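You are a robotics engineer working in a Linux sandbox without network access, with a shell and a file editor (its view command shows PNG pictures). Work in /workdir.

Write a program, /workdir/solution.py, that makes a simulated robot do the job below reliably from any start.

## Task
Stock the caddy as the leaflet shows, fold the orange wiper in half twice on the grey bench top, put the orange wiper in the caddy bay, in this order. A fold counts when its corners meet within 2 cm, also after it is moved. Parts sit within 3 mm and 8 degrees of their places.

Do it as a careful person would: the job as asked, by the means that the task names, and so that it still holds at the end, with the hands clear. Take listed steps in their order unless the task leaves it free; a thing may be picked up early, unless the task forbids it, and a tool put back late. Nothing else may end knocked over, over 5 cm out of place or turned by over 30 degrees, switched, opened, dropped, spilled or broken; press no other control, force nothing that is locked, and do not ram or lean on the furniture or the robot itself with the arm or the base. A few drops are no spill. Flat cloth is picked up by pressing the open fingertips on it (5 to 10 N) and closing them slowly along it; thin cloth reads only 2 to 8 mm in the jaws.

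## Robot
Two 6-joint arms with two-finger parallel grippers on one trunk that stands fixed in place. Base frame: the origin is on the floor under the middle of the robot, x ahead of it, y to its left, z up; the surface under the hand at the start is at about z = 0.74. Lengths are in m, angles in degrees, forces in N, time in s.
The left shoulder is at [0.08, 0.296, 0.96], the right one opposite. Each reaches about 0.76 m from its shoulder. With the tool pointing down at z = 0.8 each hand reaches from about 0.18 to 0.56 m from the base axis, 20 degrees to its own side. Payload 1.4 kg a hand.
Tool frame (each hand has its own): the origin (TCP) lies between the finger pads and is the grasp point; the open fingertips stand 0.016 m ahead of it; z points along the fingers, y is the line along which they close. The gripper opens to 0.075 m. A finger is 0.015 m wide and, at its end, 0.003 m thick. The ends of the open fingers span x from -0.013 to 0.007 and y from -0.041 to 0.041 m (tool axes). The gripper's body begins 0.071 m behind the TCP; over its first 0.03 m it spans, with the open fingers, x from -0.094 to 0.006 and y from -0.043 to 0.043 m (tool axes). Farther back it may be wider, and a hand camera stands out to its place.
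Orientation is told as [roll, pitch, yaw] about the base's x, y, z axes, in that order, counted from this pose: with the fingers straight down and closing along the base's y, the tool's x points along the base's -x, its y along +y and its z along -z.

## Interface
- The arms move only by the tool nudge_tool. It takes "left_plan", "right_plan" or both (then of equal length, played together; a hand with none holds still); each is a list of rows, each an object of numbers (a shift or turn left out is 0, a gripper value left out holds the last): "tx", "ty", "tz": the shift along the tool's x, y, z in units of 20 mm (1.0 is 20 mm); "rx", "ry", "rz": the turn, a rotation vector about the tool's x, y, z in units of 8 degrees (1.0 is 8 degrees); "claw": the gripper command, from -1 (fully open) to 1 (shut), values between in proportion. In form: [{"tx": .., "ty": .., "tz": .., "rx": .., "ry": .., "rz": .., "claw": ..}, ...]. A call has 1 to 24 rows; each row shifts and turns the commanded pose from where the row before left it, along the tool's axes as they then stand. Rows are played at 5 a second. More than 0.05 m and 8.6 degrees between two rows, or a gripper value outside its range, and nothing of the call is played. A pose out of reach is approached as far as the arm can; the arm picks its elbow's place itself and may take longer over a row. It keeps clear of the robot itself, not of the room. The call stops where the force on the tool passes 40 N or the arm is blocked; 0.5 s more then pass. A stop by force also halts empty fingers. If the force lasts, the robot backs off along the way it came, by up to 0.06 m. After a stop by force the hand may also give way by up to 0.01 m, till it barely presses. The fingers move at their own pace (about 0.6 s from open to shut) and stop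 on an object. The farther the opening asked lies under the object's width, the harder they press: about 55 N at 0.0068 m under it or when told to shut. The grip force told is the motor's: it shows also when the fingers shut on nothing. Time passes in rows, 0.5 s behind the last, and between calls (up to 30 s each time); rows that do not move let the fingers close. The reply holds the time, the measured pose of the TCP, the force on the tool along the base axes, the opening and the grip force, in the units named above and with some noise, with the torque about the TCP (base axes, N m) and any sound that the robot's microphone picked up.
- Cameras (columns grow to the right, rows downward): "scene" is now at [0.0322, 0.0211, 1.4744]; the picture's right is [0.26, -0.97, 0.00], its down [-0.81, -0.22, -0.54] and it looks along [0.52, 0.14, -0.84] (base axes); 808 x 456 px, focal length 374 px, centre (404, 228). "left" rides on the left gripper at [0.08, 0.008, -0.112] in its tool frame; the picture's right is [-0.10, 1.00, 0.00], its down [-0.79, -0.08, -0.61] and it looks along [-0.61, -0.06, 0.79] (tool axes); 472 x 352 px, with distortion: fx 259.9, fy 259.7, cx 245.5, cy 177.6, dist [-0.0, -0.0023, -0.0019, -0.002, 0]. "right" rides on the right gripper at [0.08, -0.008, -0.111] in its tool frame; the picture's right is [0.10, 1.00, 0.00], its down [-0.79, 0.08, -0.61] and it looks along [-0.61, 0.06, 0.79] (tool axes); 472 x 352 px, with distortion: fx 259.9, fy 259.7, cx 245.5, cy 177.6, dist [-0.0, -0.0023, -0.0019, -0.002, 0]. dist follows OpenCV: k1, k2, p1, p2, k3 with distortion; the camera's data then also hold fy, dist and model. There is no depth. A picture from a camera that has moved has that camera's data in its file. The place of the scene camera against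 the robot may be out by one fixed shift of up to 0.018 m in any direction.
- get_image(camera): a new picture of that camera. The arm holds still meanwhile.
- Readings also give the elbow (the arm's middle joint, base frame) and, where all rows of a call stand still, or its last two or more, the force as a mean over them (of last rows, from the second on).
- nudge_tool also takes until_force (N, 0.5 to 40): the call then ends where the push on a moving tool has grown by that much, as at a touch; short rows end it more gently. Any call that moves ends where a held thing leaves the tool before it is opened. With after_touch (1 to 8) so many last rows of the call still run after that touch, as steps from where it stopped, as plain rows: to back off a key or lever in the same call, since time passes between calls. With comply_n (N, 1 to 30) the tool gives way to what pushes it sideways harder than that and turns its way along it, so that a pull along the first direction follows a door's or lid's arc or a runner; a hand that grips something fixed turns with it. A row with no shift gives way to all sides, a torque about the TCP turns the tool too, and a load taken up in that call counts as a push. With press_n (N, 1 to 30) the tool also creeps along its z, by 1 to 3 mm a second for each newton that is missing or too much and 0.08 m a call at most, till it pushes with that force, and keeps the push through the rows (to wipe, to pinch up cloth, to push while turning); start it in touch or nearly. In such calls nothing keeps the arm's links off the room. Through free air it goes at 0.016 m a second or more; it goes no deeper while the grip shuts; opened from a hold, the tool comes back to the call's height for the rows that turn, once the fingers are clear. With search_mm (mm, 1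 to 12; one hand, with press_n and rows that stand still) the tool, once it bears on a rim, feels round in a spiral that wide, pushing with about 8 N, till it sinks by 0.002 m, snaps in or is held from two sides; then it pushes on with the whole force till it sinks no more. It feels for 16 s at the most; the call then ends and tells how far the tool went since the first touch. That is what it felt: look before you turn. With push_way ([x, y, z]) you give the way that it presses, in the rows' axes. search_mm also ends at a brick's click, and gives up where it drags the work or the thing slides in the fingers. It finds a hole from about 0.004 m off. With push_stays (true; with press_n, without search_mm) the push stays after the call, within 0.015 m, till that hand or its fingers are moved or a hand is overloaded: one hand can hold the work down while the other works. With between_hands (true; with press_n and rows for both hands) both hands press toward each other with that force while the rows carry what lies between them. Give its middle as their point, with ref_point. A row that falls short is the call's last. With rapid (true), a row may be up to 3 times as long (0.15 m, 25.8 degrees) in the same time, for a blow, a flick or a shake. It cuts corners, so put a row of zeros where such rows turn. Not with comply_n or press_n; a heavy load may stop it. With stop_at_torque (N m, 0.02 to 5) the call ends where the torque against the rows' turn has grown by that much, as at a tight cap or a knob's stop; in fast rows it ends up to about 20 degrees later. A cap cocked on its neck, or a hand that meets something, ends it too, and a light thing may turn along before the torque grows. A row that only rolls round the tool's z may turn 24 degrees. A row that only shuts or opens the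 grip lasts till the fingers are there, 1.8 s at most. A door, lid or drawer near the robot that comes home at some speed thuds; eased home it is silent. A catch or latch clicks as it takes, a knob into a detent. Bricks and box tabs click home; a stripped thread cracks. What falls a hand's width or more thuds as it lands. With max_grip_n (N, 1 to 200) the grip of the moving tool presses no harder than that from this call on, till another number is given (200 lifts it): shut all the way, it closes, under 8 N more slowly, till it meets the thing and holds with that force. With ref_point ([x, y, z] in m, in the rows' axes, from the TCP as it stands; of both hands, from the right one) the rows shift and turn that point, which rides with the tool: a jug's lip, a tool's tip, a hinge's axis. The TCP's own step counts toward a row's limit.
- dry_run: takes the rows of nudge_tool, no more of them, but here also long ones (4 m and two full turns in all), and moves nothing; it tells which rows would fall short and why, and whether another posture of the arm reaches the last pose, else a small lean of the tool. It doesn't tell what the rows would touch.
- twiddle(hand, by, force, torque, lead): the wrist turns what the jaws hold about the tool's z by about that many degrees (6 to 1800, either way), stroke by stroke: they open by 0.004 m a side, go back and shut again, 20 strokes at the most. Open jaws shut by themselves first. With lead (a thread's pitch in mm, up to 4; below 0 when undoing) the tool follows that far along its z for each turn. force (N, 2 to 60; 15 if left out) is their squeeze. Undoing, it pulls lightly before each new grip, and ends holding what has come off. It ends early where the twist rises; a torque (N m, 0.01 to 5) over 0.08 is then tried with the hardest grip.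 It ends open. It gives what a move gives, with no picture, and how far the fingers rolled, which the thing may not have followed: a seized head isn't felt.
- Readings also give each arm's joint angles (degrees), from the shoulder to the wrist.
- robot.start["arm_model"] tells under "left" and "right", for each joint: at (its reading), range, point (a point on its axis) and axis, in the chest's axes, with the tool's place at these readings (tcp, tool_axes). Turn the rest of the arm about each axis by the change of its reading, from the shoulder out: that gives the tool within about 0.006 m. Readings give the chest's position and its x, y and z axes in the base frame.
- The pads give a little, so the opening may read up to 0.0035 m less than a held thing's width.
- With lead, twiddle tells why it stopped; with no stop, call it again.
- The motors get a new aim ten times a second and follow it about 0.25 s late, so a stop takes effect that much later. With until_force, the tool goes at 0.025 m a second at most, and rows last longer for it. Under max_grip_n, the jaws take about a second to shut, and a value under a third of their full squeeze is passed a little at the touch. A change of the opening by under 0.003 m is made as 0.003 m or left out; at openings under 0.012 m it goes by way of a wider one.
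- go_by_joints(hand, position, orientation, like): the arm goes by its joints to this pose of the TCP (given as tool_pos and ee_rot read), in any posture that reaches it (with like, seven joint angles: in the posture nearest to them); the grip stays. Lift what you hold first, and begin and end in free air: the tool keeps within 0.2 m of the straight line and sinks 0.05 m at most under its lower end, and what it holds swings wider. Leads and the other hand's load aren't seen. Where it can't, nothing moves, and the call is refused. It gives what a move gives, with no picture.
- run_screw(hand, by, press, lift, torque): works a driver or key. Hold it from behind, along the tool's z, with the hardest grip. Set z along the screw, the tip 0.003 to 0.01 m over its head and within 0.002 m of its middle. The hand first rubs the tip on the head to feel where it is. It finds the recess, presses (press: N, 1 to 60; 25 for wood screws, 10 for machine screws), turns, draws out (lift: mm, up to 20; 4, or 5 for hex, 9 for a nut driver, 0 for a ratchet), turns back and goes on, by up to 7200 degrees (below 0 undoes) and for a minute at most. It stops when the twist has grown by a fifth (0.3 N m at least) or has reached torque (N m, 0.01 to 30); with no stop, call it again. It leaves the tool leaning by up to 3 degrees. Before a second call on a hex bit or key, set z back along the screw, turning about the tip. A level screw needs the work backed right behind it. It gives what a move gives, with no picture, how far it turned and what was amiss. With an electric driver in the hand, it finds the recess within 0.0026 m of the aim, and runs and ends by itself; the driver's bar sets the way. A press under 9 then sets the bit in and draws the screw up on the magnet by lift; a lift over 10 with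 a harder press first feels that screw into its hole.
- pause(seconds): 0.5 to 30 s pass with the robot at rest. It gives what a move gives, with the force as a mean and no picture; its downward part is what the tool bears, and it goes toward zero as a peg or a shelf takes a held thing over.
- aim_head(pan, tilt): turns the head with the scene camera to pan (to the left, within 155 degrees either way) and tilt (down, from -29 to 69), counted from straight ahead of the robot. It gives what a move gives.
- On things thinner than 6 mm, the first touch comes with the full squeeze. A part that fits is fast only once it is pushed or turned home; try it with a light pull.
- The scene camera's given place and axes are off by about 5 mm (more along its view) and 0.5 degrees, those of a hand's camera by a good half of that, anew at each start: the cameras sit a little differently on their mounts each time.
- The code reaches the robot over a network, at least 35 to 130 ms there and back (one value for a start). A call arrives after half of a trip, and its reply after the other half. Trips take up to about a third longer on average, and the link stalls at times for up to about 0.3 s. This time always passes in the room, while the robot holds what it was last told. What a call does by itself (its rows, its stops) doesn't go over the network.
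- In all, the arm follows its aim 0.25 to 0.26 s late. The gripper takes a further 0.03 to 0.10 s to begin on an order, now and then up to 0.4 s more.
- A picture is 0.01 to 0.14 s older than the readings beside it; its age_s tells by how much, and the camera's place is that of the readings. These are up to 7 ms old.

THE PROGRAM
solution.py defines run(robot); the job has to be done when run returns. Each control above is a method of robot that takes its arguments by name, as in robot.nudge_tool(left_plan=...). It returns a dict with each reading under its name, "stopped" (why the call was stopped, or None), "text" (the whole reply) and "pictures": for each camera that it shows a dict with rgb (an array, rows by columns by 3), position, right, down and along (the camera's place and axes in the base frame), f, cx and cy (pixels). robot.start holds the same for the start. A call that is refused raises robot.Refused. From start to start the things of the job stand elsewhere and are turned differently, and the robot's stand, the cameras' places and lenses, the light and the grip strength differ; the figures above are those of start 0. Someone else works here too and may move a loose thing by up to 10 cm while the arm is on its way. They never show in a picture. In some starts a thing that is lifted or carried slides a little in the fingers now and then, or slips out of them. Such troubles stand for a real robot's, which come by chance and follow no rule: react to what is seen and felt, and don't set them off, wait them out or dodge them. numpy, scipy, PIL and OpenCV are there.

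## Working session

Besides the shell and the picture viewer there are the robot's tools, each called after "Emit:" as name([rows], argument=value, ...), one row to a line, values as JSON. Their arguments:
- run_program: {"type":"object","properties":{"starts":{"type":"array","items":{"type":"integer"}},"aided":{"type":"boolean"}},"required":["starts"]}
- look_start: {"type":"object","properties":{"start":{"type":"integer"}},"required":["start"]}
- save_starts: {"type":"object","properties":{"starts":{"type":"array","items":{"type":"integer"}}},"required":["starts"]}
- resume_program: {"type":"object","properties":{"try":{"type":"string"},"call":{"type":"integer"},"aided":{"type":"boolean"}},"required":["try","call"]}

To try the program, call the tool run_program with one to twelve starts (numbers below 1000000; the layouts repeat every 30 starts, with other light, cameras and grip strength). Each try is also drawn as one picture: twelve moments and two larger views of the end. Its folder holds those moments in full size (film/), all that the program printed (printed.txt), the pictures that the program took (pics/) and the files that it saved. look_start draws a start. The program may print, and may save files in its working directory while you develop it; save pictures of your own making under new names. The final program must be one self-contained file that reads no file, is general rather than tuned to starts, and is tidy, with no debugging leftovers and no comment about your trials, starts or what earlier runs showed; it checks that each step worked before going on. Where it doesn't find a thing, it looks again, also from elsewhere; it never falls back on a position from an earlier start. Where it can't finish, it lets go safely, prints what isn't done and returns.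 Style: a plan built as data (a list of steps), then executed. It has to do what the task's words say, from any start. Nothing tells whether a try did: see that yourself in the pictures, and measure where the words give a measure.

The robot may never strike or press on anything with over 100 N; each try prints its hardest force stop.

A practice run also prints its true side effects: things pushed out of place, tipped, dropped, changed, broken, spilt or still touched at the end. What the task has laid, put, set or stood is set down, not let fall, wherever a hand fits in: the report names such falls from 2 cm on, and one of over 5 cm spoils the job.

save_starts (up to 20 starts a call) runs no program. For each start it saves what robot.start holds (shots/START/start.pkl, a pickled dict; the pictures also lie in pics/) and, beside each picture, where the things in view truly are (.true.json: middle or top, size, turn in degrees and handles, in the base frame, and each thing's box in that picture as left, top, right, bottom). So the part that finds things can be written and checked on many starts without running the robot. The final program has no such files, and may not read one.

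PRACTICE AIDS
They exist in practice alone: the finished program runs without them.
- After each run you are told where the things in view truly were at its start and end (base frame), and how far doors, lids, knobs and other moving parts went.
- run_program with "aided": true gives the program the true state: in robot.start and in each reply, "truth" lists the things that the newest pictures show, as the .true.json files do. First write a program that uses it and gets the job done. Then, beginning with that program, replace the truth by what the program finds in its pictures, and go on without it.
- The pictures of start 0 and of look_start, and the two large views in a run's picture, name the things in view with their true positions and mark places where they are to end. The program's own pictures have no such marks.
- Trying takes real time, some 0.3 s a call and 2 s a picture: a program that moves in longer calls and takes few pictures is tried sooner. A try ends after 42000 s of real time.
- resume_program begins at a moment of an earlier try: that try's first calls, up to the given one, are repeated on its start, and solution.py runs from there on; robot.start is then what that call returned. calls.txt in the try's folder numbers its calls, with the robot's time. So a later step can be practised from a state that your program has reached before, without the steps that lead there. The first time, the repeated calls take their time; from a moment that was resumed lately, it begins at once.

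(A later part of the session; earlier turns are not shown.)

```bash
cd /workdir/dev; python3 - <<'E'
import re
p='src/66_folding.py'; s=open(p).read()
a=s.index('def hinged')
s=s[:a]+'''def hinged(along):
    """The stiffness of hands that turn most easily about an edge."""
    return np.r_[6 - 5.5 * along[:2] ** 2, 3]


def tracks_over(place, reaches, stations):
    """Ways for both hands through stations: distances inward of an edge's place, and heights."""
    return {hand: place.middle + reach * place.along + np.asarray(stations) @ [place.inward, UP] for hand, reach in reaches.items()}


def hang_and_lay(rig, room, hem, holds, place, stations):
    """Take a near edge, lift it to the first station over a place and go through the others; tells the hands' axes and reaches."""
    holds, reaches = take_hem(rig, room, hem, holds)
    turn = turn_about_z(wrapped(heading_of(place.along) - heading_of(hem.along)))
    axes, tracks = {hand: hold.moved(turn).axes for hand, hold in holds.items()}, tracks_over(place, reaches, stations)
    carry_wiper(rig, room, {hand: track[0] for hand, track in tracks.items()}, axes, stiffness=hinged(unit(hem.along + place.along)))
    rig.look('scene'); FE('hanging')  #dbg
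    lead_wiper(rig, room, {hand: track[1:] for hand, track in tracks.items()}, axes, stiffness=hinged(place.along))
    return axes, reaches


def open_along(rig, way, weight):
    """Let go of a curled edge: the inner fingers stay while the outer ones move off along a way."""
    [rig.look(hand) for hand in SIDE]; FE('down')  #dbg
    openings = line(0.003, 0.042, 8)
    rig.press({hand: [shifted(rig.arms[hand].pose, each / 2 * way) for each in openings] for hand in SIDE},
              dict.fromkeys(SIDE, [weight * (0.7 * way - UP)] * len(openings)), dict.fromkeys(SIDE, openings))
    lift_off(rig, dict.fromkeys(SIDE, weight), 0.045)


def draw_out(rig, room, hem, holds, plies, place):
    """Hang the cloth from its near edge and lay it out toward the robot, with that edge at a place."""
    stations = np.array(DRAWING[plies]) + [GATHER_DEPTH[plies], 0]
    axes, reaches = hang_and_lay(rig, room, hem, holds, place, stations)
    ends = tracks_over(place, reaches, [GATHER_DEPTH[plies], 0.002 * (plies - 2)])
    touch_down(rig, {hand: at_tip(end, axes[hand]) for hand, end in ends.items()}, dict.fromkeys(SIDE, 3.0))
    open_along(rig, -place.inward, 3.0)


def draw_back(rig, room, near, holds):
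    draw_out(rig, room, near, holds, 1, Hem.running(working_corner(room) + [0.006, 0.015, 0], -92, WIPER_SIDE))


def sight_edge(rig, edge, within):
    """The edge where the hands' cameras show it."""
    acrosses, asides = {}, []
    for hand, corner in edge.corners.items():
        acrosses[hand], along = corner_offsets(Outline(rig.look(hand), corner), edge, hand, 0.03, within)
        asides += [] if along is None else [SIDE[hand] * along]
    return replace(edge, corners={hand: corner + (acrosses[hand] or 0) * edge.inward + np.mean(asides or 0) * edge.along
                                  for hand, corner in edge.corners.items()})


def fold(rig, room, hem, holds, plies, place):
    """Hang the cloth from its near edge, lay its lower half out from a place, and bring the held edge back onto the lower one."""
    axes, reaches = hang_and_lay(rig, room, hem, holds, place, LAYING)
    rig.look('scene'); dbg('# back', place.corners, tips(rig)); W('back')  #dbg
    for stations, within in zip(RETURNING, (0.045, 0.02, None)):
        tracks = tracks_over(place, reaches, np.array(stations) + [SHORT[plies], 0.004 * (plies - 1)])
        lead_wiper(rig, room, tracks, axes, stiffness=hinged(place.along), step=0.02, rest=2)
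        place = sight_edge(rig, place, within) if within else place
        dbg('place', place.corners)  #dbg
    rig.settle({hand: at_tip(track[-1], rig.arms[hand].pose[:3, :3]) for hand, track in tracks.items()}, within=0.003, tries=1)
    dbg('aims', {hand: track[-1] for hand, track in tracks.items()}, tips(rig))  #dbg
    open_along(rig, -place.inward, 0.0)


def fold_first(rig, room, outline):
    """Fold sideways, so that an end of the doubled cloth faces the robot."""
    near = near_hem(outline)
    place = Hem.running(working_corner(room) + [0.015, 0, 0], -2, WIPER_SIDE, mirrored=True)
    fold(rig, room, near, hem_holds(room, near, 1, level(-90), most_lean=5), 1, place)


def fold_second(rig, room, outline):
    near = Hem.near(outline)
    fold(rig, room, near, hem_holds(room, near, 2), 2, Hem.running(working_corner(room) + [0.015, -0.01, 0], -90, near.length))


def stow_wiper(rig, room, outline):
    near = Hem.near(outline)
    corner = at_height(carry(room.caddy, BAY_MIDDLE + [-0.072, near.length / 2, 0]), BAY_Z + 0.002)
    draw_out(rig, room, near, hem_holds(room, near, 4), 4, Hem.running(corner, heading_of(room.caddy[:3, 0]) - 90, near.length))
'''
a=s.index('# Before a fold'); b=s.index('    @property\n    def middle')
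s=s[:a]+'''# Stations of a held edge: how far it is inward of its place, and how high.
DRAWING = {1: [(0.292, 0.303), (0.231, 0.256), (0.165, 0.216), (0.099, 0.161), (0.05, 0.099), (0.017, 0.047), (0, 0.008)],
           4: [(0.125, 0.175), (0.11, 0.122), (0.081, 0.1), (0.049, 0.075), (0.024, 0.048), (0.008, 0.026), (0, 0.012)]}
LAYING = [(-0.015, 0.303), (0.045, 0.256), (0.11, 0.216), (0.176, 0.161), (0.215, 0.12)]
RETURNING = [[(0.185, 0.095), (0.155, 0.07), (0.113, 0.058)], [(0.07, 0.047)], [(0.03, 0.034), (0.01, 0.022), (0, 0.008)]]


@dataclass
class Hem:
    """An edge of the wiper with a corner for each hand. The cloth lies ahead of it, or behind it if it is mirrored."""

    corners: dict
    mirrored: bool = False

    @classmethod
    def near(cls, outline):
        return cls({hand: outline.frame[(outline.frame @ level(135 * side)).argmax()] for hand, side in SIDE.items()})

    @classmethod
    def running(cls, corner, heading, length, mirrored=False):
        return cls({"left": corner, "right": corner + length * level(heading)}, mirrored)

'''+s[b:]
s=s.replace("(-1 if self.far else 1)","(-1 if self.mirrored else 1)")
s=s.replace("hem = Hem.of(outline, far=across >= ahead)","hem = Hem.near(outline)").replace("with the edge that comes next where","with its near edge where")
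s=s.replace('''def lies_halved(room, outline):
    return lies_as(room, outline, WIPER_SIDE, HALF_SIDE, 2)


def lies_lengthwise(''','def lies_halved(')
s=s.replace("def corner_offsets(outline, hem, corner, depth):","def corner_offsets(outline, hem, corner, depth, within=0.025):").replace("(np.abs(offsets[:, axis]) < 0.025)","(np.abs(offsets[:, axis]) < within)")
s=s.replace("hem_holds(room, near, 1, most_lean=5)\n","hem_holds(room, near, 1, level(-90), most_lean=5)\n")
s=s.replace("{1: 0.024, 2: 0.026}","{1: 0.024, 2: 0.028}")
open(p,'w').write(s)
p='src/64_spreading.py'; s=open(p).read()
s=re.sub(r"SHORT_WAY = .*\n","",s)
open(p,'w').write(s)
E
sed -i "s/('turn',turn_strip,lies_lengthwise),//" loop.py
python3 build.py dev >/dev/null; cat > t_f.py <<'E'
from mock import *
from rooms import *
quiet()
lib.FE=lambda *a:None
def fake(rig,holds):
    for h,hold in holds.items(): rig.put(h,shifted(hold.pose(0),0.025*UP))
    return holds
lib.close_on=fake; lib.Outline=lambda *a:None; lib.corner_offsets=lambda *a:(0,0); lib.near_hem=Hem.near
class O:
    def __init__(s,x0,x1,y0,y1): s.frame=np.array([[x0,y0,WIPER_Z],[x1,y0,WIPER_Z],[x1,y1,WIPER_Z],[x0,y1,WIPER_Z]])
for n in (25,22,1,2,4,5,10,6):
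    room=room_of(n,True); wc=working_corner(room); print('==',n,room.caddy[:2,3]); x,y=wc[:2]
    for f,o in ((fold_first,O(x+.006,x+.298,y-.277,y+.015)),(fold_second,O(x+.015,x+.307,y-.146,y)),(stow_wiper,O(x+.015,x+.16,y-.156,y-.01))):
        rig=MockRig()
        try: f(rig,room,o); print(f.__name__,[desc(a.pose) for a in rig.arms.values()],end=' '); report(rig,room,0)
        except Trouble as e: print(f.__name__,'TROUBLE',e)
E
python3 t_f.py | sed 's/worst spare,clear,gap//; s/chosen \([0-9]*\)\.[0-9]*/\1/' | cut -c1-200
```

```text
== 25 [0.348 0.055]
1 [(-90, 0), (-90, 0)]
fold_first ['tip[ 0.29 -0.09  0.79] hd-2 tilt30>-90', 'tip[ 0.56 -0.1   0.79] hd-4 tilt22>63'] rows 93  [0.0091 0.0138 0.0398]
4 [(-90, 35), (90, 30)]
fold_second ['tip[ 0.3 -0.1  0.8] hd-90 tilt35>-90', 'tip[ 0.3  -0.23  0.8 ] hd90 tilt30>90'] rows 82  [0.0147 0.0329 0.0404]
4 [(-90, 35), (90, 30)]
stow_wiper ['tip[0.23 0.12 0.79] hd-90 tilt35>-90', 'tip[ 0.23 -0.01  0.79] hd90 tilt30>90'] rows 72  [0.0996 0.0115 0.0404]
== 22 [0.398 0.055]
1 [(-90, 0), (-90, 0)]
fold_first ['tip[ 0.29 -0.09  0.79] hd-2 tilt30>-90', 'tip[ 0.56 -0.1   0.8 ] hd-2 tilt20>0'] rows 93  [0.0134 0.0192 0.0363]
4 [(-90, 35), (90, 30)]
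fold_second ['tip[ 0.3 -0.1  0.8] hd-90 tilt35>-90', 'tip[ 0.3  -0.23  0.8 ] hd90 tilt30>90'] rows 82  [0.0147 0.0329 0.0404]
4 [(-90, 35), (90, 30)]
stow_wiper ['tip[0.28 0.12 0.79] hd-90 tilt35>-90', 'tip[ 0.28 -0.01  0.79] hd90 tilt30>90'] rows 72  [0.0618 0.0115 0.0404]
== 1 [0.398 0.105]
2 [(-90, 0), (-90, -5)]
fold_first ['tip[ 0.29 -0.04  0.79] hd-2 tilt30>-90', 'tip[ 0.56 -0.05  0.79] hd-3 tilt18>34'] rows 94  [0.0005 0.0186 0.0454]
4 [(-90, 35), (90, 30)]
fold_second ['tip[ 0.3  -0.05  0.8 ] hd-90 tilt35>-90', 'tip[ 0.3  -0.19  0.8 ] hd90 tilt30>90'] rows 82  [0.0276 0.0375 0.0403]
4 [(-90, 35), (90, 30)]
stow_wiper ['tip[0.28 0.17 0.79] hd-90 tilt35>-90', 'tip[0.28 0.04 0.79] hd90 tilt30>90'] rows 72  [0.0388 0.0113 0.0404]
== 2 [0.448 0.055]
1 [(-90, 0), (-90, 0)]
fold_first ['tip[ 0.29 -0.09  0.79] hd-2 tilt30>-90', 'tip[ 0.56 -0.1   0.79] hd-4 tilt22>63'] rows 93  [0.0091 0.0192 0.0398]
4 [(-90, 35), (90, 30)]
fold_second ['tip[ 0.3 -0.1  0.8] hd-90 tilt35>-90', 'tip[ 0.3  -0.23  0.8 ] hd90 tilt30>90'] rows 82  [0.0147 0.0329 0.0404]
4 [(-90, 35), (90, 30)]
stow_wiper ['tip[0.33 0.12 0.79] hd-90 tilt35>-90', 'tip[ 0.33 -0.01  0.79] hd90 tilt30>90'] rows 72  [0.022  0.0116 0.0404]
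== 4 [0.448 0.105]
2 [(-90, 0), (-90, -5)]
fold_first ['tip[ 0.29 -0.04  0.79] hd-2 tilt30>-90', 'tip[ 0.56 -0.05  0.79] hd-4 tilt25>54'] rows 93  [0.0127 0.0186 0.0454]
4 [(-90, 35), (90, 30)]
fold_second ['tip[ 0.3  -0.05  0.8 ] hd-90 tilt35>-90', 'tip[ 0.3  -0.19  0.8 ] hd90 tilt30>90'] rows 82  [0.0276 0.0375 0.0403]
4 [(-90, 35), (90, 30)]
stow_wiper ['tip[0.33 0.17 0.79] hd-90 tilt35>-90', 'tip[0.33 0.04 0.79] hd90 tilt30>90'] rows 72  [0.0356 0.0114 0.0404]
== 5 [0.448 0.205]
4 [(-90, 0), (-90, -5)]
fold_first ['tip[ 0.29 -0.    0.79] hd-2 tilt20>-90', 'tip[ 0.56 -0.01  0.79] hd-4 tilt25>54'] rows 92  [0.0049 0.025  0.0478]
3 [(-90, 35), (90, 30)]
fold_second ['tip[ 0.3  -0.02  0.8 ] hd-90 tilt35>-90', 'tip[ 0.3  -0.15  0.8 ] hd90 tilt30>90'] rows 81  [0.0248 0.0372 0.0403]
4 [(-90, 35), (90, 30)]
stow_wiper ['tip[0.33 0.27 0.79] hd-90 tilt35>-90', 'tip[0.33 0.14 0.79] hd90 tilt30>90'] rows 73  [0.0406 0.0113 0.0403]
== 10 [0.498 0.055]
1 [(-90, 0), (-90, 0)]
fold_first ['tip[ 0.34 -0.09  0.79] hd-2 tilt30>-90', 'tip[ 0.61 -0.1   0.79] hd-7 tilt36>56'] rows 93  [0.0121 0.0196 0.0352]
4 [(-90, 35), (90, 30)]
fold_second ['tip[ 0.34 -0.1   0.8 ] hd-90 tilt35>-90', 'tip[ 0.34 -0.23  0.8 ] hd90 tilt30>90'] rows 81  [0.0147 0.0385 0.0404]
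5 [(-90, 35), (90, 30)]
stow_wiper ['tip[0.38 0.12 0.79] hd-90 tilt35>-90', 'tip[ 0.38 -0.01  0.79] hd90 tilt30>90'] rows 72  [0.016  0.0121 0.0404]
== 6 [0.498 0.155]
3 [(-90, 0), (-90, -5)]
fold_first ['tip[ 0.34 -0.    0.79] hd-2 tilt20>-90', 'tip[ 0.61 -0.01  0.79] hd-6 tilt32>39'] 90 tip[ 0.34 -0.    0.8 ] hd-2 tilt20>-89 sp0.132 cl0.061|tip[ 0.61 -0.01  0.8 ] hd-6 tilt33>39 sp0.002 c
rows 91  [0.0022 0.037  0.0375]
4 [(-90, 35), (90, 30)]
fold_second ['tip[ 0.34 -0.02  0.8 ] hd-90 tilt35>-90', 'tip[ 0.34 -0.15  0.8 ] hd90 tilt30>90'] rows 82  [0.0153 0.0377 0.0403]
4 [(-90, 35), (90, 30)]
stow_wiper ['tip[0.38 0.22 0.79] hd-90 tilt35>-90', 'tip[0.38 0.09 0.79] hd90 tilt30>90'] rows 72  [0.0413 0.0118 0.0403]
```

```bash
cd /workdir/dev; ./B.sh c50t.py '1,3' 4; grep -n "def fold_first" -A5 ../solution.py | head
```

```text
2065:def fold_first(rig, room, outline):
2066-    """Fold sideways, so that an end of the doubled cloth faces the robot."""
2067-    near = near_hem(outline)
2068-    place = Hem.running(working_corner(room) + [0.015, 0, 0], -2, WIPER_SIDE, mirrored=True)
2069-    fold(rig, room, near, hem_holds(room, near, 1, level(-90), most_lean=5), 1, place)
2070-
```

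Emit:
resume_program(try="120_start4", call=73, aided=true)

```text
start 4: the program ran to its end; ended at 177 s after 18 calls; force stops 0; side effects: none; picture: runs/126_start4/film.png
truly, at the start (base frame, m): oil bottle middle [0.644, 0.328, 0.784], turned 156.0 degrees; spirit bottle middle [0.38, 0.391, 0.778], turned 57.0 degrees; grease pot middle [0.551, 0.257, 0.764], turned 90.0 degrees; polish bottle middle [0.31, 0.408, 0.774], turned 50.0 degrees; swab tube middle [0.603, 0.235, 0.78], turned -153.0 degrees; brass brush middle [0.478, 0.303, 0.781], turned -66.0 degrees; go gauge middle [0.411, 0.321, 0.773], turned -60.0 degrees; loupe middle [0.293, 0.254, 0.761], turned 95.0 degrees; no-go gauge middle [0.303, 0.348, 0.773], turned -78.0 degrees; bristle brush middle [0.462, 0.245, 0.781], turned -114.0 degrees; orange wiper middle [0.481, -0.258, 0.769], its own corners [[0.482, -0.264, 0.741], [0.432, -0.335, 0.745], [0.512, -0.3, 0.741], [0.541, -0.16, 0.742]], 18% lying open; grey bench top top [0.598, -0.11, 0.74], turned -90.0 degrees; caddy bay top [0.398, 0.105, 0.744], turned -90.0 degrees; care caddy middle [0.448, 0.105, 0.752], turned -90.0 degrees
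truly, at the end (base frame, m): oil bottle middle [0.644, 0.328, 0.784], turned 156.0 degrees; spirit bottle middle [0.38, 0.391, 0.778], turned 57.0 degrees; grease pot middle [0.551, 0.257, 0.764], turned 90.0 degrees; polish bottle middle [0.31, 0.408, 0.774], turned 50.0 degrees; swab tube middle [0.603, 0.235, 0.78], turned -153.0 degrees; brass brush middle [0.478, 0.303, 0.781], turned -66.0 degrees; go gauge middle [0.411, 0.321, 0.773], turned -60.0 degrees; loupe middle [0.293, 0.254, 0.761], turned 95.0 degrees; no-go gauge middle [0.303, 0.348, 0.773], turned -78.0 degrees; bristle brush middle [0.462, 0.245, 0.781], turned -114.0 degrees; orange wiper middle [0.441, -0.215, 0.743], its own corners [[0.591, -0.344, 0.741], [0.312, -0.364, 0.752], [0.291, -0.079, 0.741], [0.58, -0.063, 0.745]], 93% lying open; grey bench top top [0.598, -0.11, 0.74], turned -90.0 degrees; caddy bay top [0.398, 0.105, 0.744], turned -90.0 degrees
```

```bash
cd /workdir/dev; ./L.sh 1 'err|closed \[0|misfit|edge off|chosen|aims|back|place'; R=$(ls ../runs | tail -1); ls ../runs/$R | grep pkl | tr '\n' ' '
```

```text
== 126_start4
c2 # start fold1 err [0.2678 0.2872] all 0.4021
c2 chosen 1.09924781622086 [(-84, 0), (-84, 0)]
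c4 edge off left [(-0.0025406779106816714), (0.004845229571018905)]
c5 edge off right [(-0.005695441374112646), (0.005431873163994957)]
c15 closed [0.0011, 0.0004]
c15 TROUBLE fold1 the fingers did not catch the wiper
c18 # fold1 fold1 err [0.2812 0.286 ] all 0.4031
c18 strip errors (along, out) [([0.591, -0.344], [-7.0, 281.0, -4.0]), ([0.312, -0.364], [3.0, 286.0, 11.0])]
c18 chosen 1.1794683527156635 [(-85, 0), (-85, 0)]
c18 RESULT fold1 False
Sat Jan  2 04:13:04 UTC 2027
s000_cal.pkl v000_scene.pkl v001_scene.pkl v002_left.pkl v003_right.pkl v004_left.pkl v005_right.pkl v006_scene.pkl 
```

```bash
cd /workdir/dev; python3 full.py 3 1.1 126:1,2,3,4,5,6; grep -E "wiper (closed|# start|hanging|down)|touch" ../runs/126*/log.txt | cut -c1-260; cut -c1-220 ../runs/126*/moves.txt | head -24
```

```text
[1s c2 t144.2] wiper # start [[0.591, -0.344, 0.741], [0.324, -0.364, 0.748], [0.293, -0.074, 0.741], [0.58, -0.063, 0.745]] 0.9 0.766 sides [0.281 0.268 0.292 0.287]
[11s c9 t156.2] touch {'left': (array([ 0.3, -0.9,  1.3]), array([ 0.3, -3.3, 10.1])), 'right': (array([-1.2, -0.1,  0.2]), array([-1.1, -0.9, 10.6]))}
[33s c14 t166.7] wiper closed [[0.591, -0.344, 0.741], [0.326, -0.363, 0.745], [0.305, -0.076, 0.741], [0.58, -0.063, 0.745]] 0.89 0.761 sides [0.281 0.266 0.288 0.275]
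c3 t150.9 left at [ 0.2938 -0.0835  0.7905] off [-5.3  2.7 -7. ] [ 0.21 -0.13  1.95 -1.15 -0.5   0.29] F [ 0.5 -0.3 -0.4] open 0.0299 {} None []
c3 t150.9 right at [ 0.3246 -0.3572  0.7988] off [-4.  -0.   1.4] [-0.16 -0.48  0.31  0.67  0.17 -0.36] F [ 0.9 -0.3  0. ] open 0.0304 {} None []
c6 t152.5 left at [ 0.2943 -0.0923  0.7638] off [-1.8 -0.3 -2.7] [ 0.06  0.47 -0.26  0.11 -0.45 -0.1 ] F [0.5 1.  1.7] open 0.0299 {} None []
c6 t152.5 right at [ 0.3203 -0.3543  0.7652] off [-1.7  0.3 -1.3] [-0.07  0.11  0.31 -0.27 -0.03 -0.12] F [ 0.3 -0.6  0.5] open 0.0304 {} None []
c7 t153.5 left at [ 0.2947 -0.0921  0.7646] off [ 0.2  0.9 -1.9] [-0.17  0.28 -0.1   0.04 -0.27 -0.03] F [ 0.6 -0.3 -0.8] open 0.0299 {} None []
c7 t153.5 right at [ 0.3245 -0.3543  0.7671] off [ 2.3 -1.2  0.6] [-0.07  0.1  -0.43  0.12  0.02  0.09] F [-0.3  0.4 -0.5] open 0.0304 {} None []
c8 t154.5 left at [ 0.2954 -0.0917  0.7633] off [-0.2  0.6 -3.2] [-0.01  0.07  0.62 -0.72  0.05  0.1 ] F [ 0.3 -1.8 -1.1] open 0.0299 {} None []
c8 t154.5 right at [ 0.3227 -0.3536  0.7662] off [ 0.5 -0.5 -0.3] [ 0.01 -0.03  0.1  -0.32  0.1  -0.13] F [0.3 0.3 0. ] open 0.0304 {} None []
c9 t156.2 left at [ 0.2962 -0.0929  0.7588] off [-0.6 -1.3  1.3] [ 0.17 -0.35  0.33 -0.32  0.02 -0.19] F [ 0.3 -3.3 10.1] open 0.0299 {} None []
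c9 t156.2 right at [ 0.3211 -0.3532  0.7577] off [-1.1 -0.3  0.2] [-0.02  0.   -0.09  0.38  0.16 -0.16] F [-1.1 -0.9 10.6] open 0.0301 {} None []
c10 t158.5 left at [ 0.3003 -0.0912  0.761 ] off [3.7 0.5 3.4] [ 0.14 -0.57  0.36 -0.28  1.5  -0.39] F [ 0.2  -0.69  9.47] open 0.0121 {} stopped in row 5 (left hand): the held thing left the tool; the commanded pose is 
c10 t158.5 right at [ 0.3271 -0.351   0.759 ] off [4.7 1.1 1.3] [-0.22 -0.13 -0.06 -0.72 -1.24  0.02] F [0.07 0.02 8.33] open 0.0114 {} stopped in row 5 (left hand): the held thing left the tool; the commanded pose is no
c11 t159.9 left at [ 0.299  -0.0919  0.7589] off [3.1 0.2 1.3] [ 0.04  0.06 -0.38  0.14  1.09  0.02] F [-0.7  1.3  7.3] open 0.0121 {} None []
c11 t159.9 right at [ 0.3255 -0.3522  0.7577] off [3.3 0.8 0.1] [-0.05  0.14 -0.17 -0.48 -0.7   0.05] F [0.1 1.3 8.6] open 0.0145 {} None []
c12 t166.7 left at [ 0.2975 -0.0905  0.7596] off [1.8 1.7 2.1] [ 0.01  0.12 -0.62  0.85  0.89  0.19] F [-0.32  1.19  8.51] open 0.0011 {} None []
c12 t166.7 right at [ 0.3246 -0.3518  0.758 ] off [2.5 1.4 0.4] [-0.04  0.12 -0.19 -0.17 -0.79  0.11] F [ 0.24  0.24 10.81] open 0.0035 {} None []
c15 t169.1 left at [ 0.2976 -0.0908  0.7808] off [ 1.3  0.4 -3.8] [-0.13  0.33  0.24 -0.62  0.09 -0.03] F [ 0.6  0.6 -0.1] open 0.0011 {} None []
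c15 t169.1 right at [ 0.3256 -0.3508  0.7829] off [ 1.   1.  -0.1] [-0.02  0.14 -0.07 -0.08 -0.45  0.18] F [ 0.1  0.8 -0.5] open 0.0004 {} None []
c16 t170.3 left at [ 0.2994 -0.0932  0.7821] off [ 2.1 -2.2 -1.7] [-0.1   0.34 -0.37 -0.52 -0.03  0.  ] F [-0.78  1.26  0.48] open 0.04 {} None []
c16 t170.3 right at [ 0.3262 -0.3519  0.7855] off [ 0.7 -0.6 -0.4] [ 0.1   0.1  -0.1  -0.05  0.32  0.39] F [ 0.01  0.05 -0.61] open 0.0396 {} None []
c17 t176.4 left at [0.2788 0.2896 1.1379] off [-1.3 -0.3 -2.1] [ 0.35 -0.56  0.77 -0.29  0.37  0.18] F [-0.3 -0.5 -0.9] open 0.04 {} None []
c17 t176.4 right at [ 0.2788 -0.2892  1.1408] off [-1.2  1.7  0.9] [ 0.83 -0.21 -0.09  0.18  0.53  0.12] F [ 0.1 -1.   0.4] open 0.0396 {} None []
```

View /workdir/view/v.png

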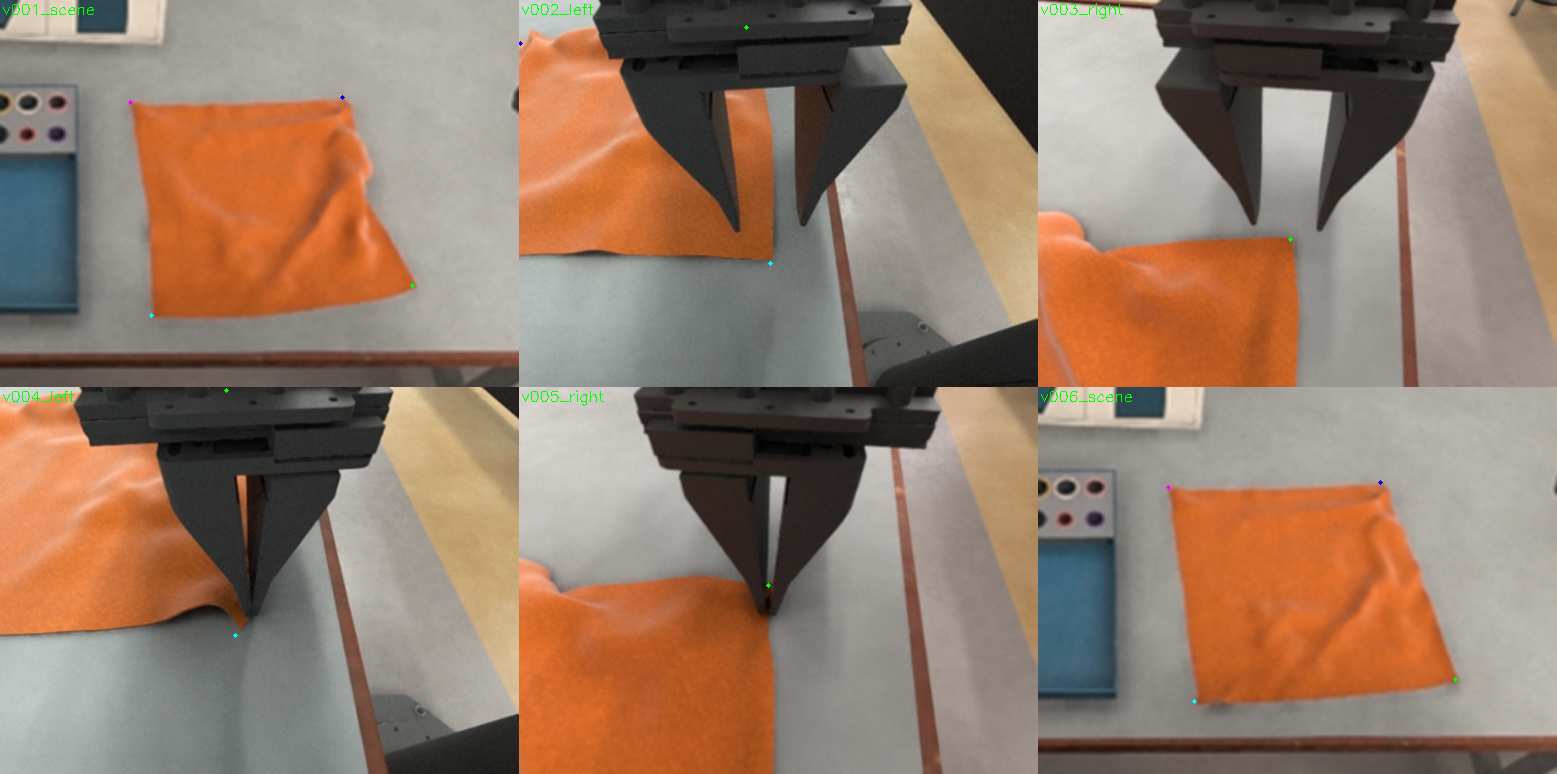

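```bash
cd /workdir/dev; python3 - <<'E'
p='src/66_folding.py'; s=open(p).read()
s=s.replace("{1: 0.022, 2: 0.028, 4: 0.03}","{1: 0.034, 2: 0.034, 4: 0.034}").replace("{1: 0.024, 2: 0.028}","{1: 0.034, 2: 0.034}")
s=s.replace("    drift, weight = (0 * UP, 6.0) if plies == 1 else (hem.inward * opening / 2, 4.0)\n","")
s=s.replace("opening, drift, facing * inside, rise=0.0016 * plies - 0.0008, weight=weight)","opening, hem.inward * opening / 2, facing * inside, rise=0.0016 * plies - 0.0004, weight=4.5)")
open(p,'w').write(s)
E
./B.sh c50t.py '1,3' 4
```

```text
(no output)
```

Emit:
resume_program(try="120_start4", call=73, aided=true)

```text
start 4: the program ran to its end; ended at 238 s after 60 calls; force stops 0; side effects: none; picture: runs/127_start4/film.png
truly, at the start (base frame, m): oil bottle middle [0.644, 0.328, 0.784], turned 156.0 degrees; spirit bottle middle [0.38, 0.391, 0.778], turned 57.0 degrees; grease pot middle [0.551, 0.257, 0.764], turned 90.0 degrees; polish bottle middle [0.31, 0.408, 0.774], turned 50.0 degrees; swab tube middle [0.603, 0.235, 0.78], turned -153.0 degrees; brass brush middle [0.478, 0.303, 0.781], turned -66.0 degrees; go gauge middle [0.411, 0.321, 0.773], turned -60.0 degrees; loupe middle [0.293, 0.254, 0.761], turned 95.0 degrees; no-go gauge middle [0.303, 0.348, 0.773], turned -78.0 degrees; bristle brush middle [0.462, 0.245, 0.781], turned -114.0 degrees; orange wiper middle [0.481, -0.258, 0.769], its own corners [[0.482, -0.264, 0.741], [0.432, -0.335, 0.745], [0.512, -0.3, 0.741], [0.541, -0.16, 0.742]], 18% lying open; grey bench top top [0.598, -0.11, 0.74], turned -90.0 degrees; caddy bay top [0.398, 0.105, 0.744], turned -90.0 degrees; care caddy middle [0.448, 0.105, 0.752], turned -90.0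 degrees
truly, at the end (base frame, m): oil bottle middle [0.644, 0.328, 0.784], turned 156.0 degrees; spirit bottle middle [0.38, 0.391, 0.778], turned 57.0 degrees; grease pot middle [0.551, 0.257, 0.764], turned 90.0 degrees; polish bottle middle [0.31, 0.408, 0.774], turned 50.0 degrees; swab tube middle [0.603, 0.235, 0.78], turned -153.0 degrees; brass brush middle [0.478, 0.303, 0.781], turned -66.0 degrees; go gauge middle [0.411, 0.321, 0.773], turned -60.0 degrees; loupe middle [0.293, 0.254, 0.761], turned 95.0 degrees; no-go gauge middle [0.303, 0.348, 0.773], turned -78.0 degrees; bristle brush middle [0.462, 0.245, 0.781], turned -114.0 degrees; orange wiper middle [0.384, -0.128, 0.748], its own corners [[0.311, -0.047, 0.741], [0.332, -0.088, 0.741], [0.334, -0.074, 0.77], [0.333, -0.044, 0.741]], 28% lying open; grey bench top top [0.598, -0.11, 0.74], turned -90.0 degrees; caddy bay top [0.398, 0.105, 0.744], turned -90.0 degrees
```

```bash
cd /workdir/dev; ./L.sh 1 'err|closed \[0|misfit|edge off|chosen|aims|back|place'; R=$(ls ../runs | tail -1); ls ../runs/$R | grep pkl | tr '\n' ' '
```

```text
== 127_start4
c2 # start fold1 err [0.2678 0.2872] all 0.4021
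c2 chosen 1.2087858686722937 [(-84, 0), (-84, 0)]
c4 edge off left [(-0.0025401122394515443), (0.004838617693917727)]
c5 edge off right [(-0.005703932196043854), (0.005243336069786748)]
c14 closed [0.0022, 0.0013]
c17 hanging fold1 err [0.2877 0.2692] all 0.394
c19 # back {'left': ([ 0.29 , -0.0349, 0.742 ]), 'right': ([ 0.5818, -0.0451, 0.742 ])} {'left': ([ 0.2938, -0.2498, 0.8633]), 'right': ([ 0.5521, -0.2571, 0.8578])}
c19 wiper back [[0.567, -0.049, 0.749], [0.552, -0.26, 0.871], [0.287, -0.249, 0.86], [0.283, -0.062, 0.742]] 0.71 0.871 
c21 edge off left [None, None]
c22 edge off right [(0.005111264353060383), (0.01048779286249221)]
c22 place {'left': ([ 0.2795, -0.0345, 0.742 ]), 'right': ([ 0.5712, -0.0498, 0.742 ])}
c24 edge off left [(0.01155681022055427), (0.011180727506204802)]
c25 edge off right [(0.0004790102336936544), (-0.0016836058602554432)]
c25 place {'left': ([ 0.2853, -0.0464, 0.742 ]), 'right': ([ 0.5776, -0.0506, 0.742 ])}
c26 place {'left': ([ 0.2853, -0.0464, 0.742 ]), 'right': ([ 0.5776, -0.0506, 0.742 ])}
c26 aims {'left': ([ 0.291 , -0.0805, 0.75 ]), 'right': ([ 0.5559, -0.0843, 0.75 ])} {'left': ([ 0.2896, -0.0808, 0.7501]), 'right': ([ 0.5575, -0.0852, 0.7488])}
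c28 down fold1 err [0.0437 0.019 ] all 0.2857
c32 # fold1 fold1 err [0.0241 0.0293] all 0.2872
c32 strip errors (along, out) [([0.567, -0.048], [1.0, -24.0, -2.0]), ([0.284, -0.048], [3.0, -25.0, -15.0])]
c32 misfit [0.3083 0.1508 0.282 0.1557] 0.0059 -0.0087 0.0062
c32 chosen 3.561034877367425 [(-95, 30), (85, 30)]
c32 RESULT fold1 True
c32 chosen 3.561034877367425 [(-95, 30), (85, 30)]
c34 edge off left [(0.0027675682876139676), (0.00585532030264934)]
c35 edge off right [(0.0008861645971266871), (0.024241794898596524)]
c43 closed [0.0024, 0.0044]
c45 hanging fold1 err [0.0603 0.0412] all 0.2925
c47 # back {'left': ([ 0.29 , -0.0449, 0.742 ]), 'right': ([ 0.29 , -0.2006, 0.742 ])} {'left': ([ 0.5023, -0.0616, 0.8637]), 'right': ([ 0.5052, -0.1722, 0.8611])}
c47 wiper back [[0.314, -0.048, 0.741], [0.333, -0.088, 0.743], [0.525, -0.08, 0.874], [0.503, -0.062, 0.862]] 0.36 0.879 
c49 edge off left [(0.017625912897563628), (0.009134396680918071)]
c50 edge off right [(0.006999352410844983), (0.01717024695310501)]
c50 place {'left': ([ 0.3076, -0.0408, 0.742 ]), 'right': ([ 0.297 , -0.1965, 0.742 ])}
c52 edge off left [(0.0035260322068179665), (0.011082241754596064)]
c53 edge off right [(0.00023973229635383003), (0.014605718455666643)]
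c53 place {'left': ([ 0.3113, -0.0393, 0.742 ]), 'right': ([ 0.2974, -0.1948, 0.742 ])}
c54 place {'left': ([ 0.3113, -0.0393, 0.742 ]), 'right': ([ 0.2974, -0.1948, 0.742 ])}
c54 aims {'left': ([ 0.344 , -0.0545, 0.754 ]), 'right': ([ 0.3338, -0.1686, 0.754 ])} {'left': ([ 0.3418, -0.0534, 0.7551]), 'right': ([ 0.3334, -0.1681, 0.7537])}
c56 down fold1 err [0.0331 0.0353] all 0.0677
c60 # fold2 fold1 err [0.0222 0.0323] all 0.0461
c60 misfit [0.1526 0.1739 0.1509 0.157 ] 0.0043 -0.0072 0.0122
c60 RESULT fold2 False
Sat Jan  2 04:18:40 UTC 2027
s000_cal.pkl v000_scene.pkl v001_scene.pkl v002_left.pkl v003_right.pkl v004_left.pkl v005_right.pkl v006_scene.pkl v007_scene.pkl v008_left.pkl v009_right.pkl v010_left.pkl v011_right.pkl v012_left.pkl v013_right.pkl v014_scene.pkl v015_left.pkl v016_right.pkl v017_left.pkl v018_right.pkl v019_scene.pkl v020_scene.pkl v021_left.pkl v022_right.pkl v023_left.pkl v024_right.pkl v025_left.pkl v026_right.pkl v027_scene.pkl 
```

```bash
cd /workdir/dev; python3 full.py 4 0.85 127:4,5,7,8,10,11,12,13,14,17,18,20,25,26,27; grep -E "wiper (closed|# f|hanging|down)|touch" ../runs/127*/log.txt | cut -c1-200
```

```text
[17s c9 t156.1] touch {'left': (array([ 0.1, -1. ,  1.3]), array([-0.9, -0.5,  6.9])), 'right': (array([-0.1,  0.6, -0. ]), array([-1.2,  0. ,  7.6]))}
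[34s c13 t161.0] wiper closed [[0.591, -0.344, 0.741], [0.362, -0.353, 0.755], [0.324, -0.075, 0.741], [0.58, -0.064, 0.746]] 0.83 0.765 sides [0.28  0.23  0.281 0.256]
[63s c17 t171.1] wiper hanging [[0.57, -0.045, 0.766], [0.559, -0.038, 1.055], [0.291, -0.02, 1.037], [0.283, -0.027, 0.774]] 0.12 1.055 sides [0.288 0.289 0.269 0.263]
[104s c28 t184.2] wiper down [[0.567, -0.049, 0.748], [0.561, -0.09, 0.762], [0.283, -0.08, 0.749], [0.283, -0.062, 0.743]] 0.48 0.766 sides [0.284 0.044 0.278 0.019]
[118s c32 t193.0] wiper # fold1 [[0.567, -0.048, 0.747], [0.566, -0.072, 0.749], [0.281, -0.073, 0.756], [0.284, -0.048, 0.741]] 0.5 0.767 sides [0.283 0.024 0.285 0.029]
[140s c38 t204.3] touch {'left': (array([-0.2, -0.1,  1.3]), array([-0.2,  1.6,  9.8])), 'right': (array([-3.7, -0.8, -0.1]), array([-0.8, -2. , 13.1]))}
[158s c42 t207.9] wiper closed [[0.567, -0.049, 0.747], [0.566, -0.073, 0.749], [0.282, -0.088, 0.765], [0.315, -0.052, 0.741]] 0.48 0.767 sides [0.252 0.024 0.285 0.054]
[186s c45 t215.6] wiper hanging [[0.265, -0.046, 0.778], [0.3, -0.095, 0.774], [0.294, -0.088, 1.066], [0.278, -0.057, 1.044]] 0.07 1.066 sides [0.267 0.06  0.292 0.041]
[234s c56 t228.2] wiper down [[0.312, -0.048, 0.741], [0.332, -0.087, 0.741], [0.35, -0.096, 0.77], [0.342, -0.053, 0.754]] 0.27 0.772 sides [0.033 0.044 0.035 0.047]
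[254s c60 t238.3] wiper # fold2 [[0.311, -0.047, 0.741], [0.332, -0.088, 0.741], [0.334, -0.074, 0.77], [0.333, -0.044, 0.741]] 0.28 0.77 sides [0.022 0.046 0.032 0.042]
```

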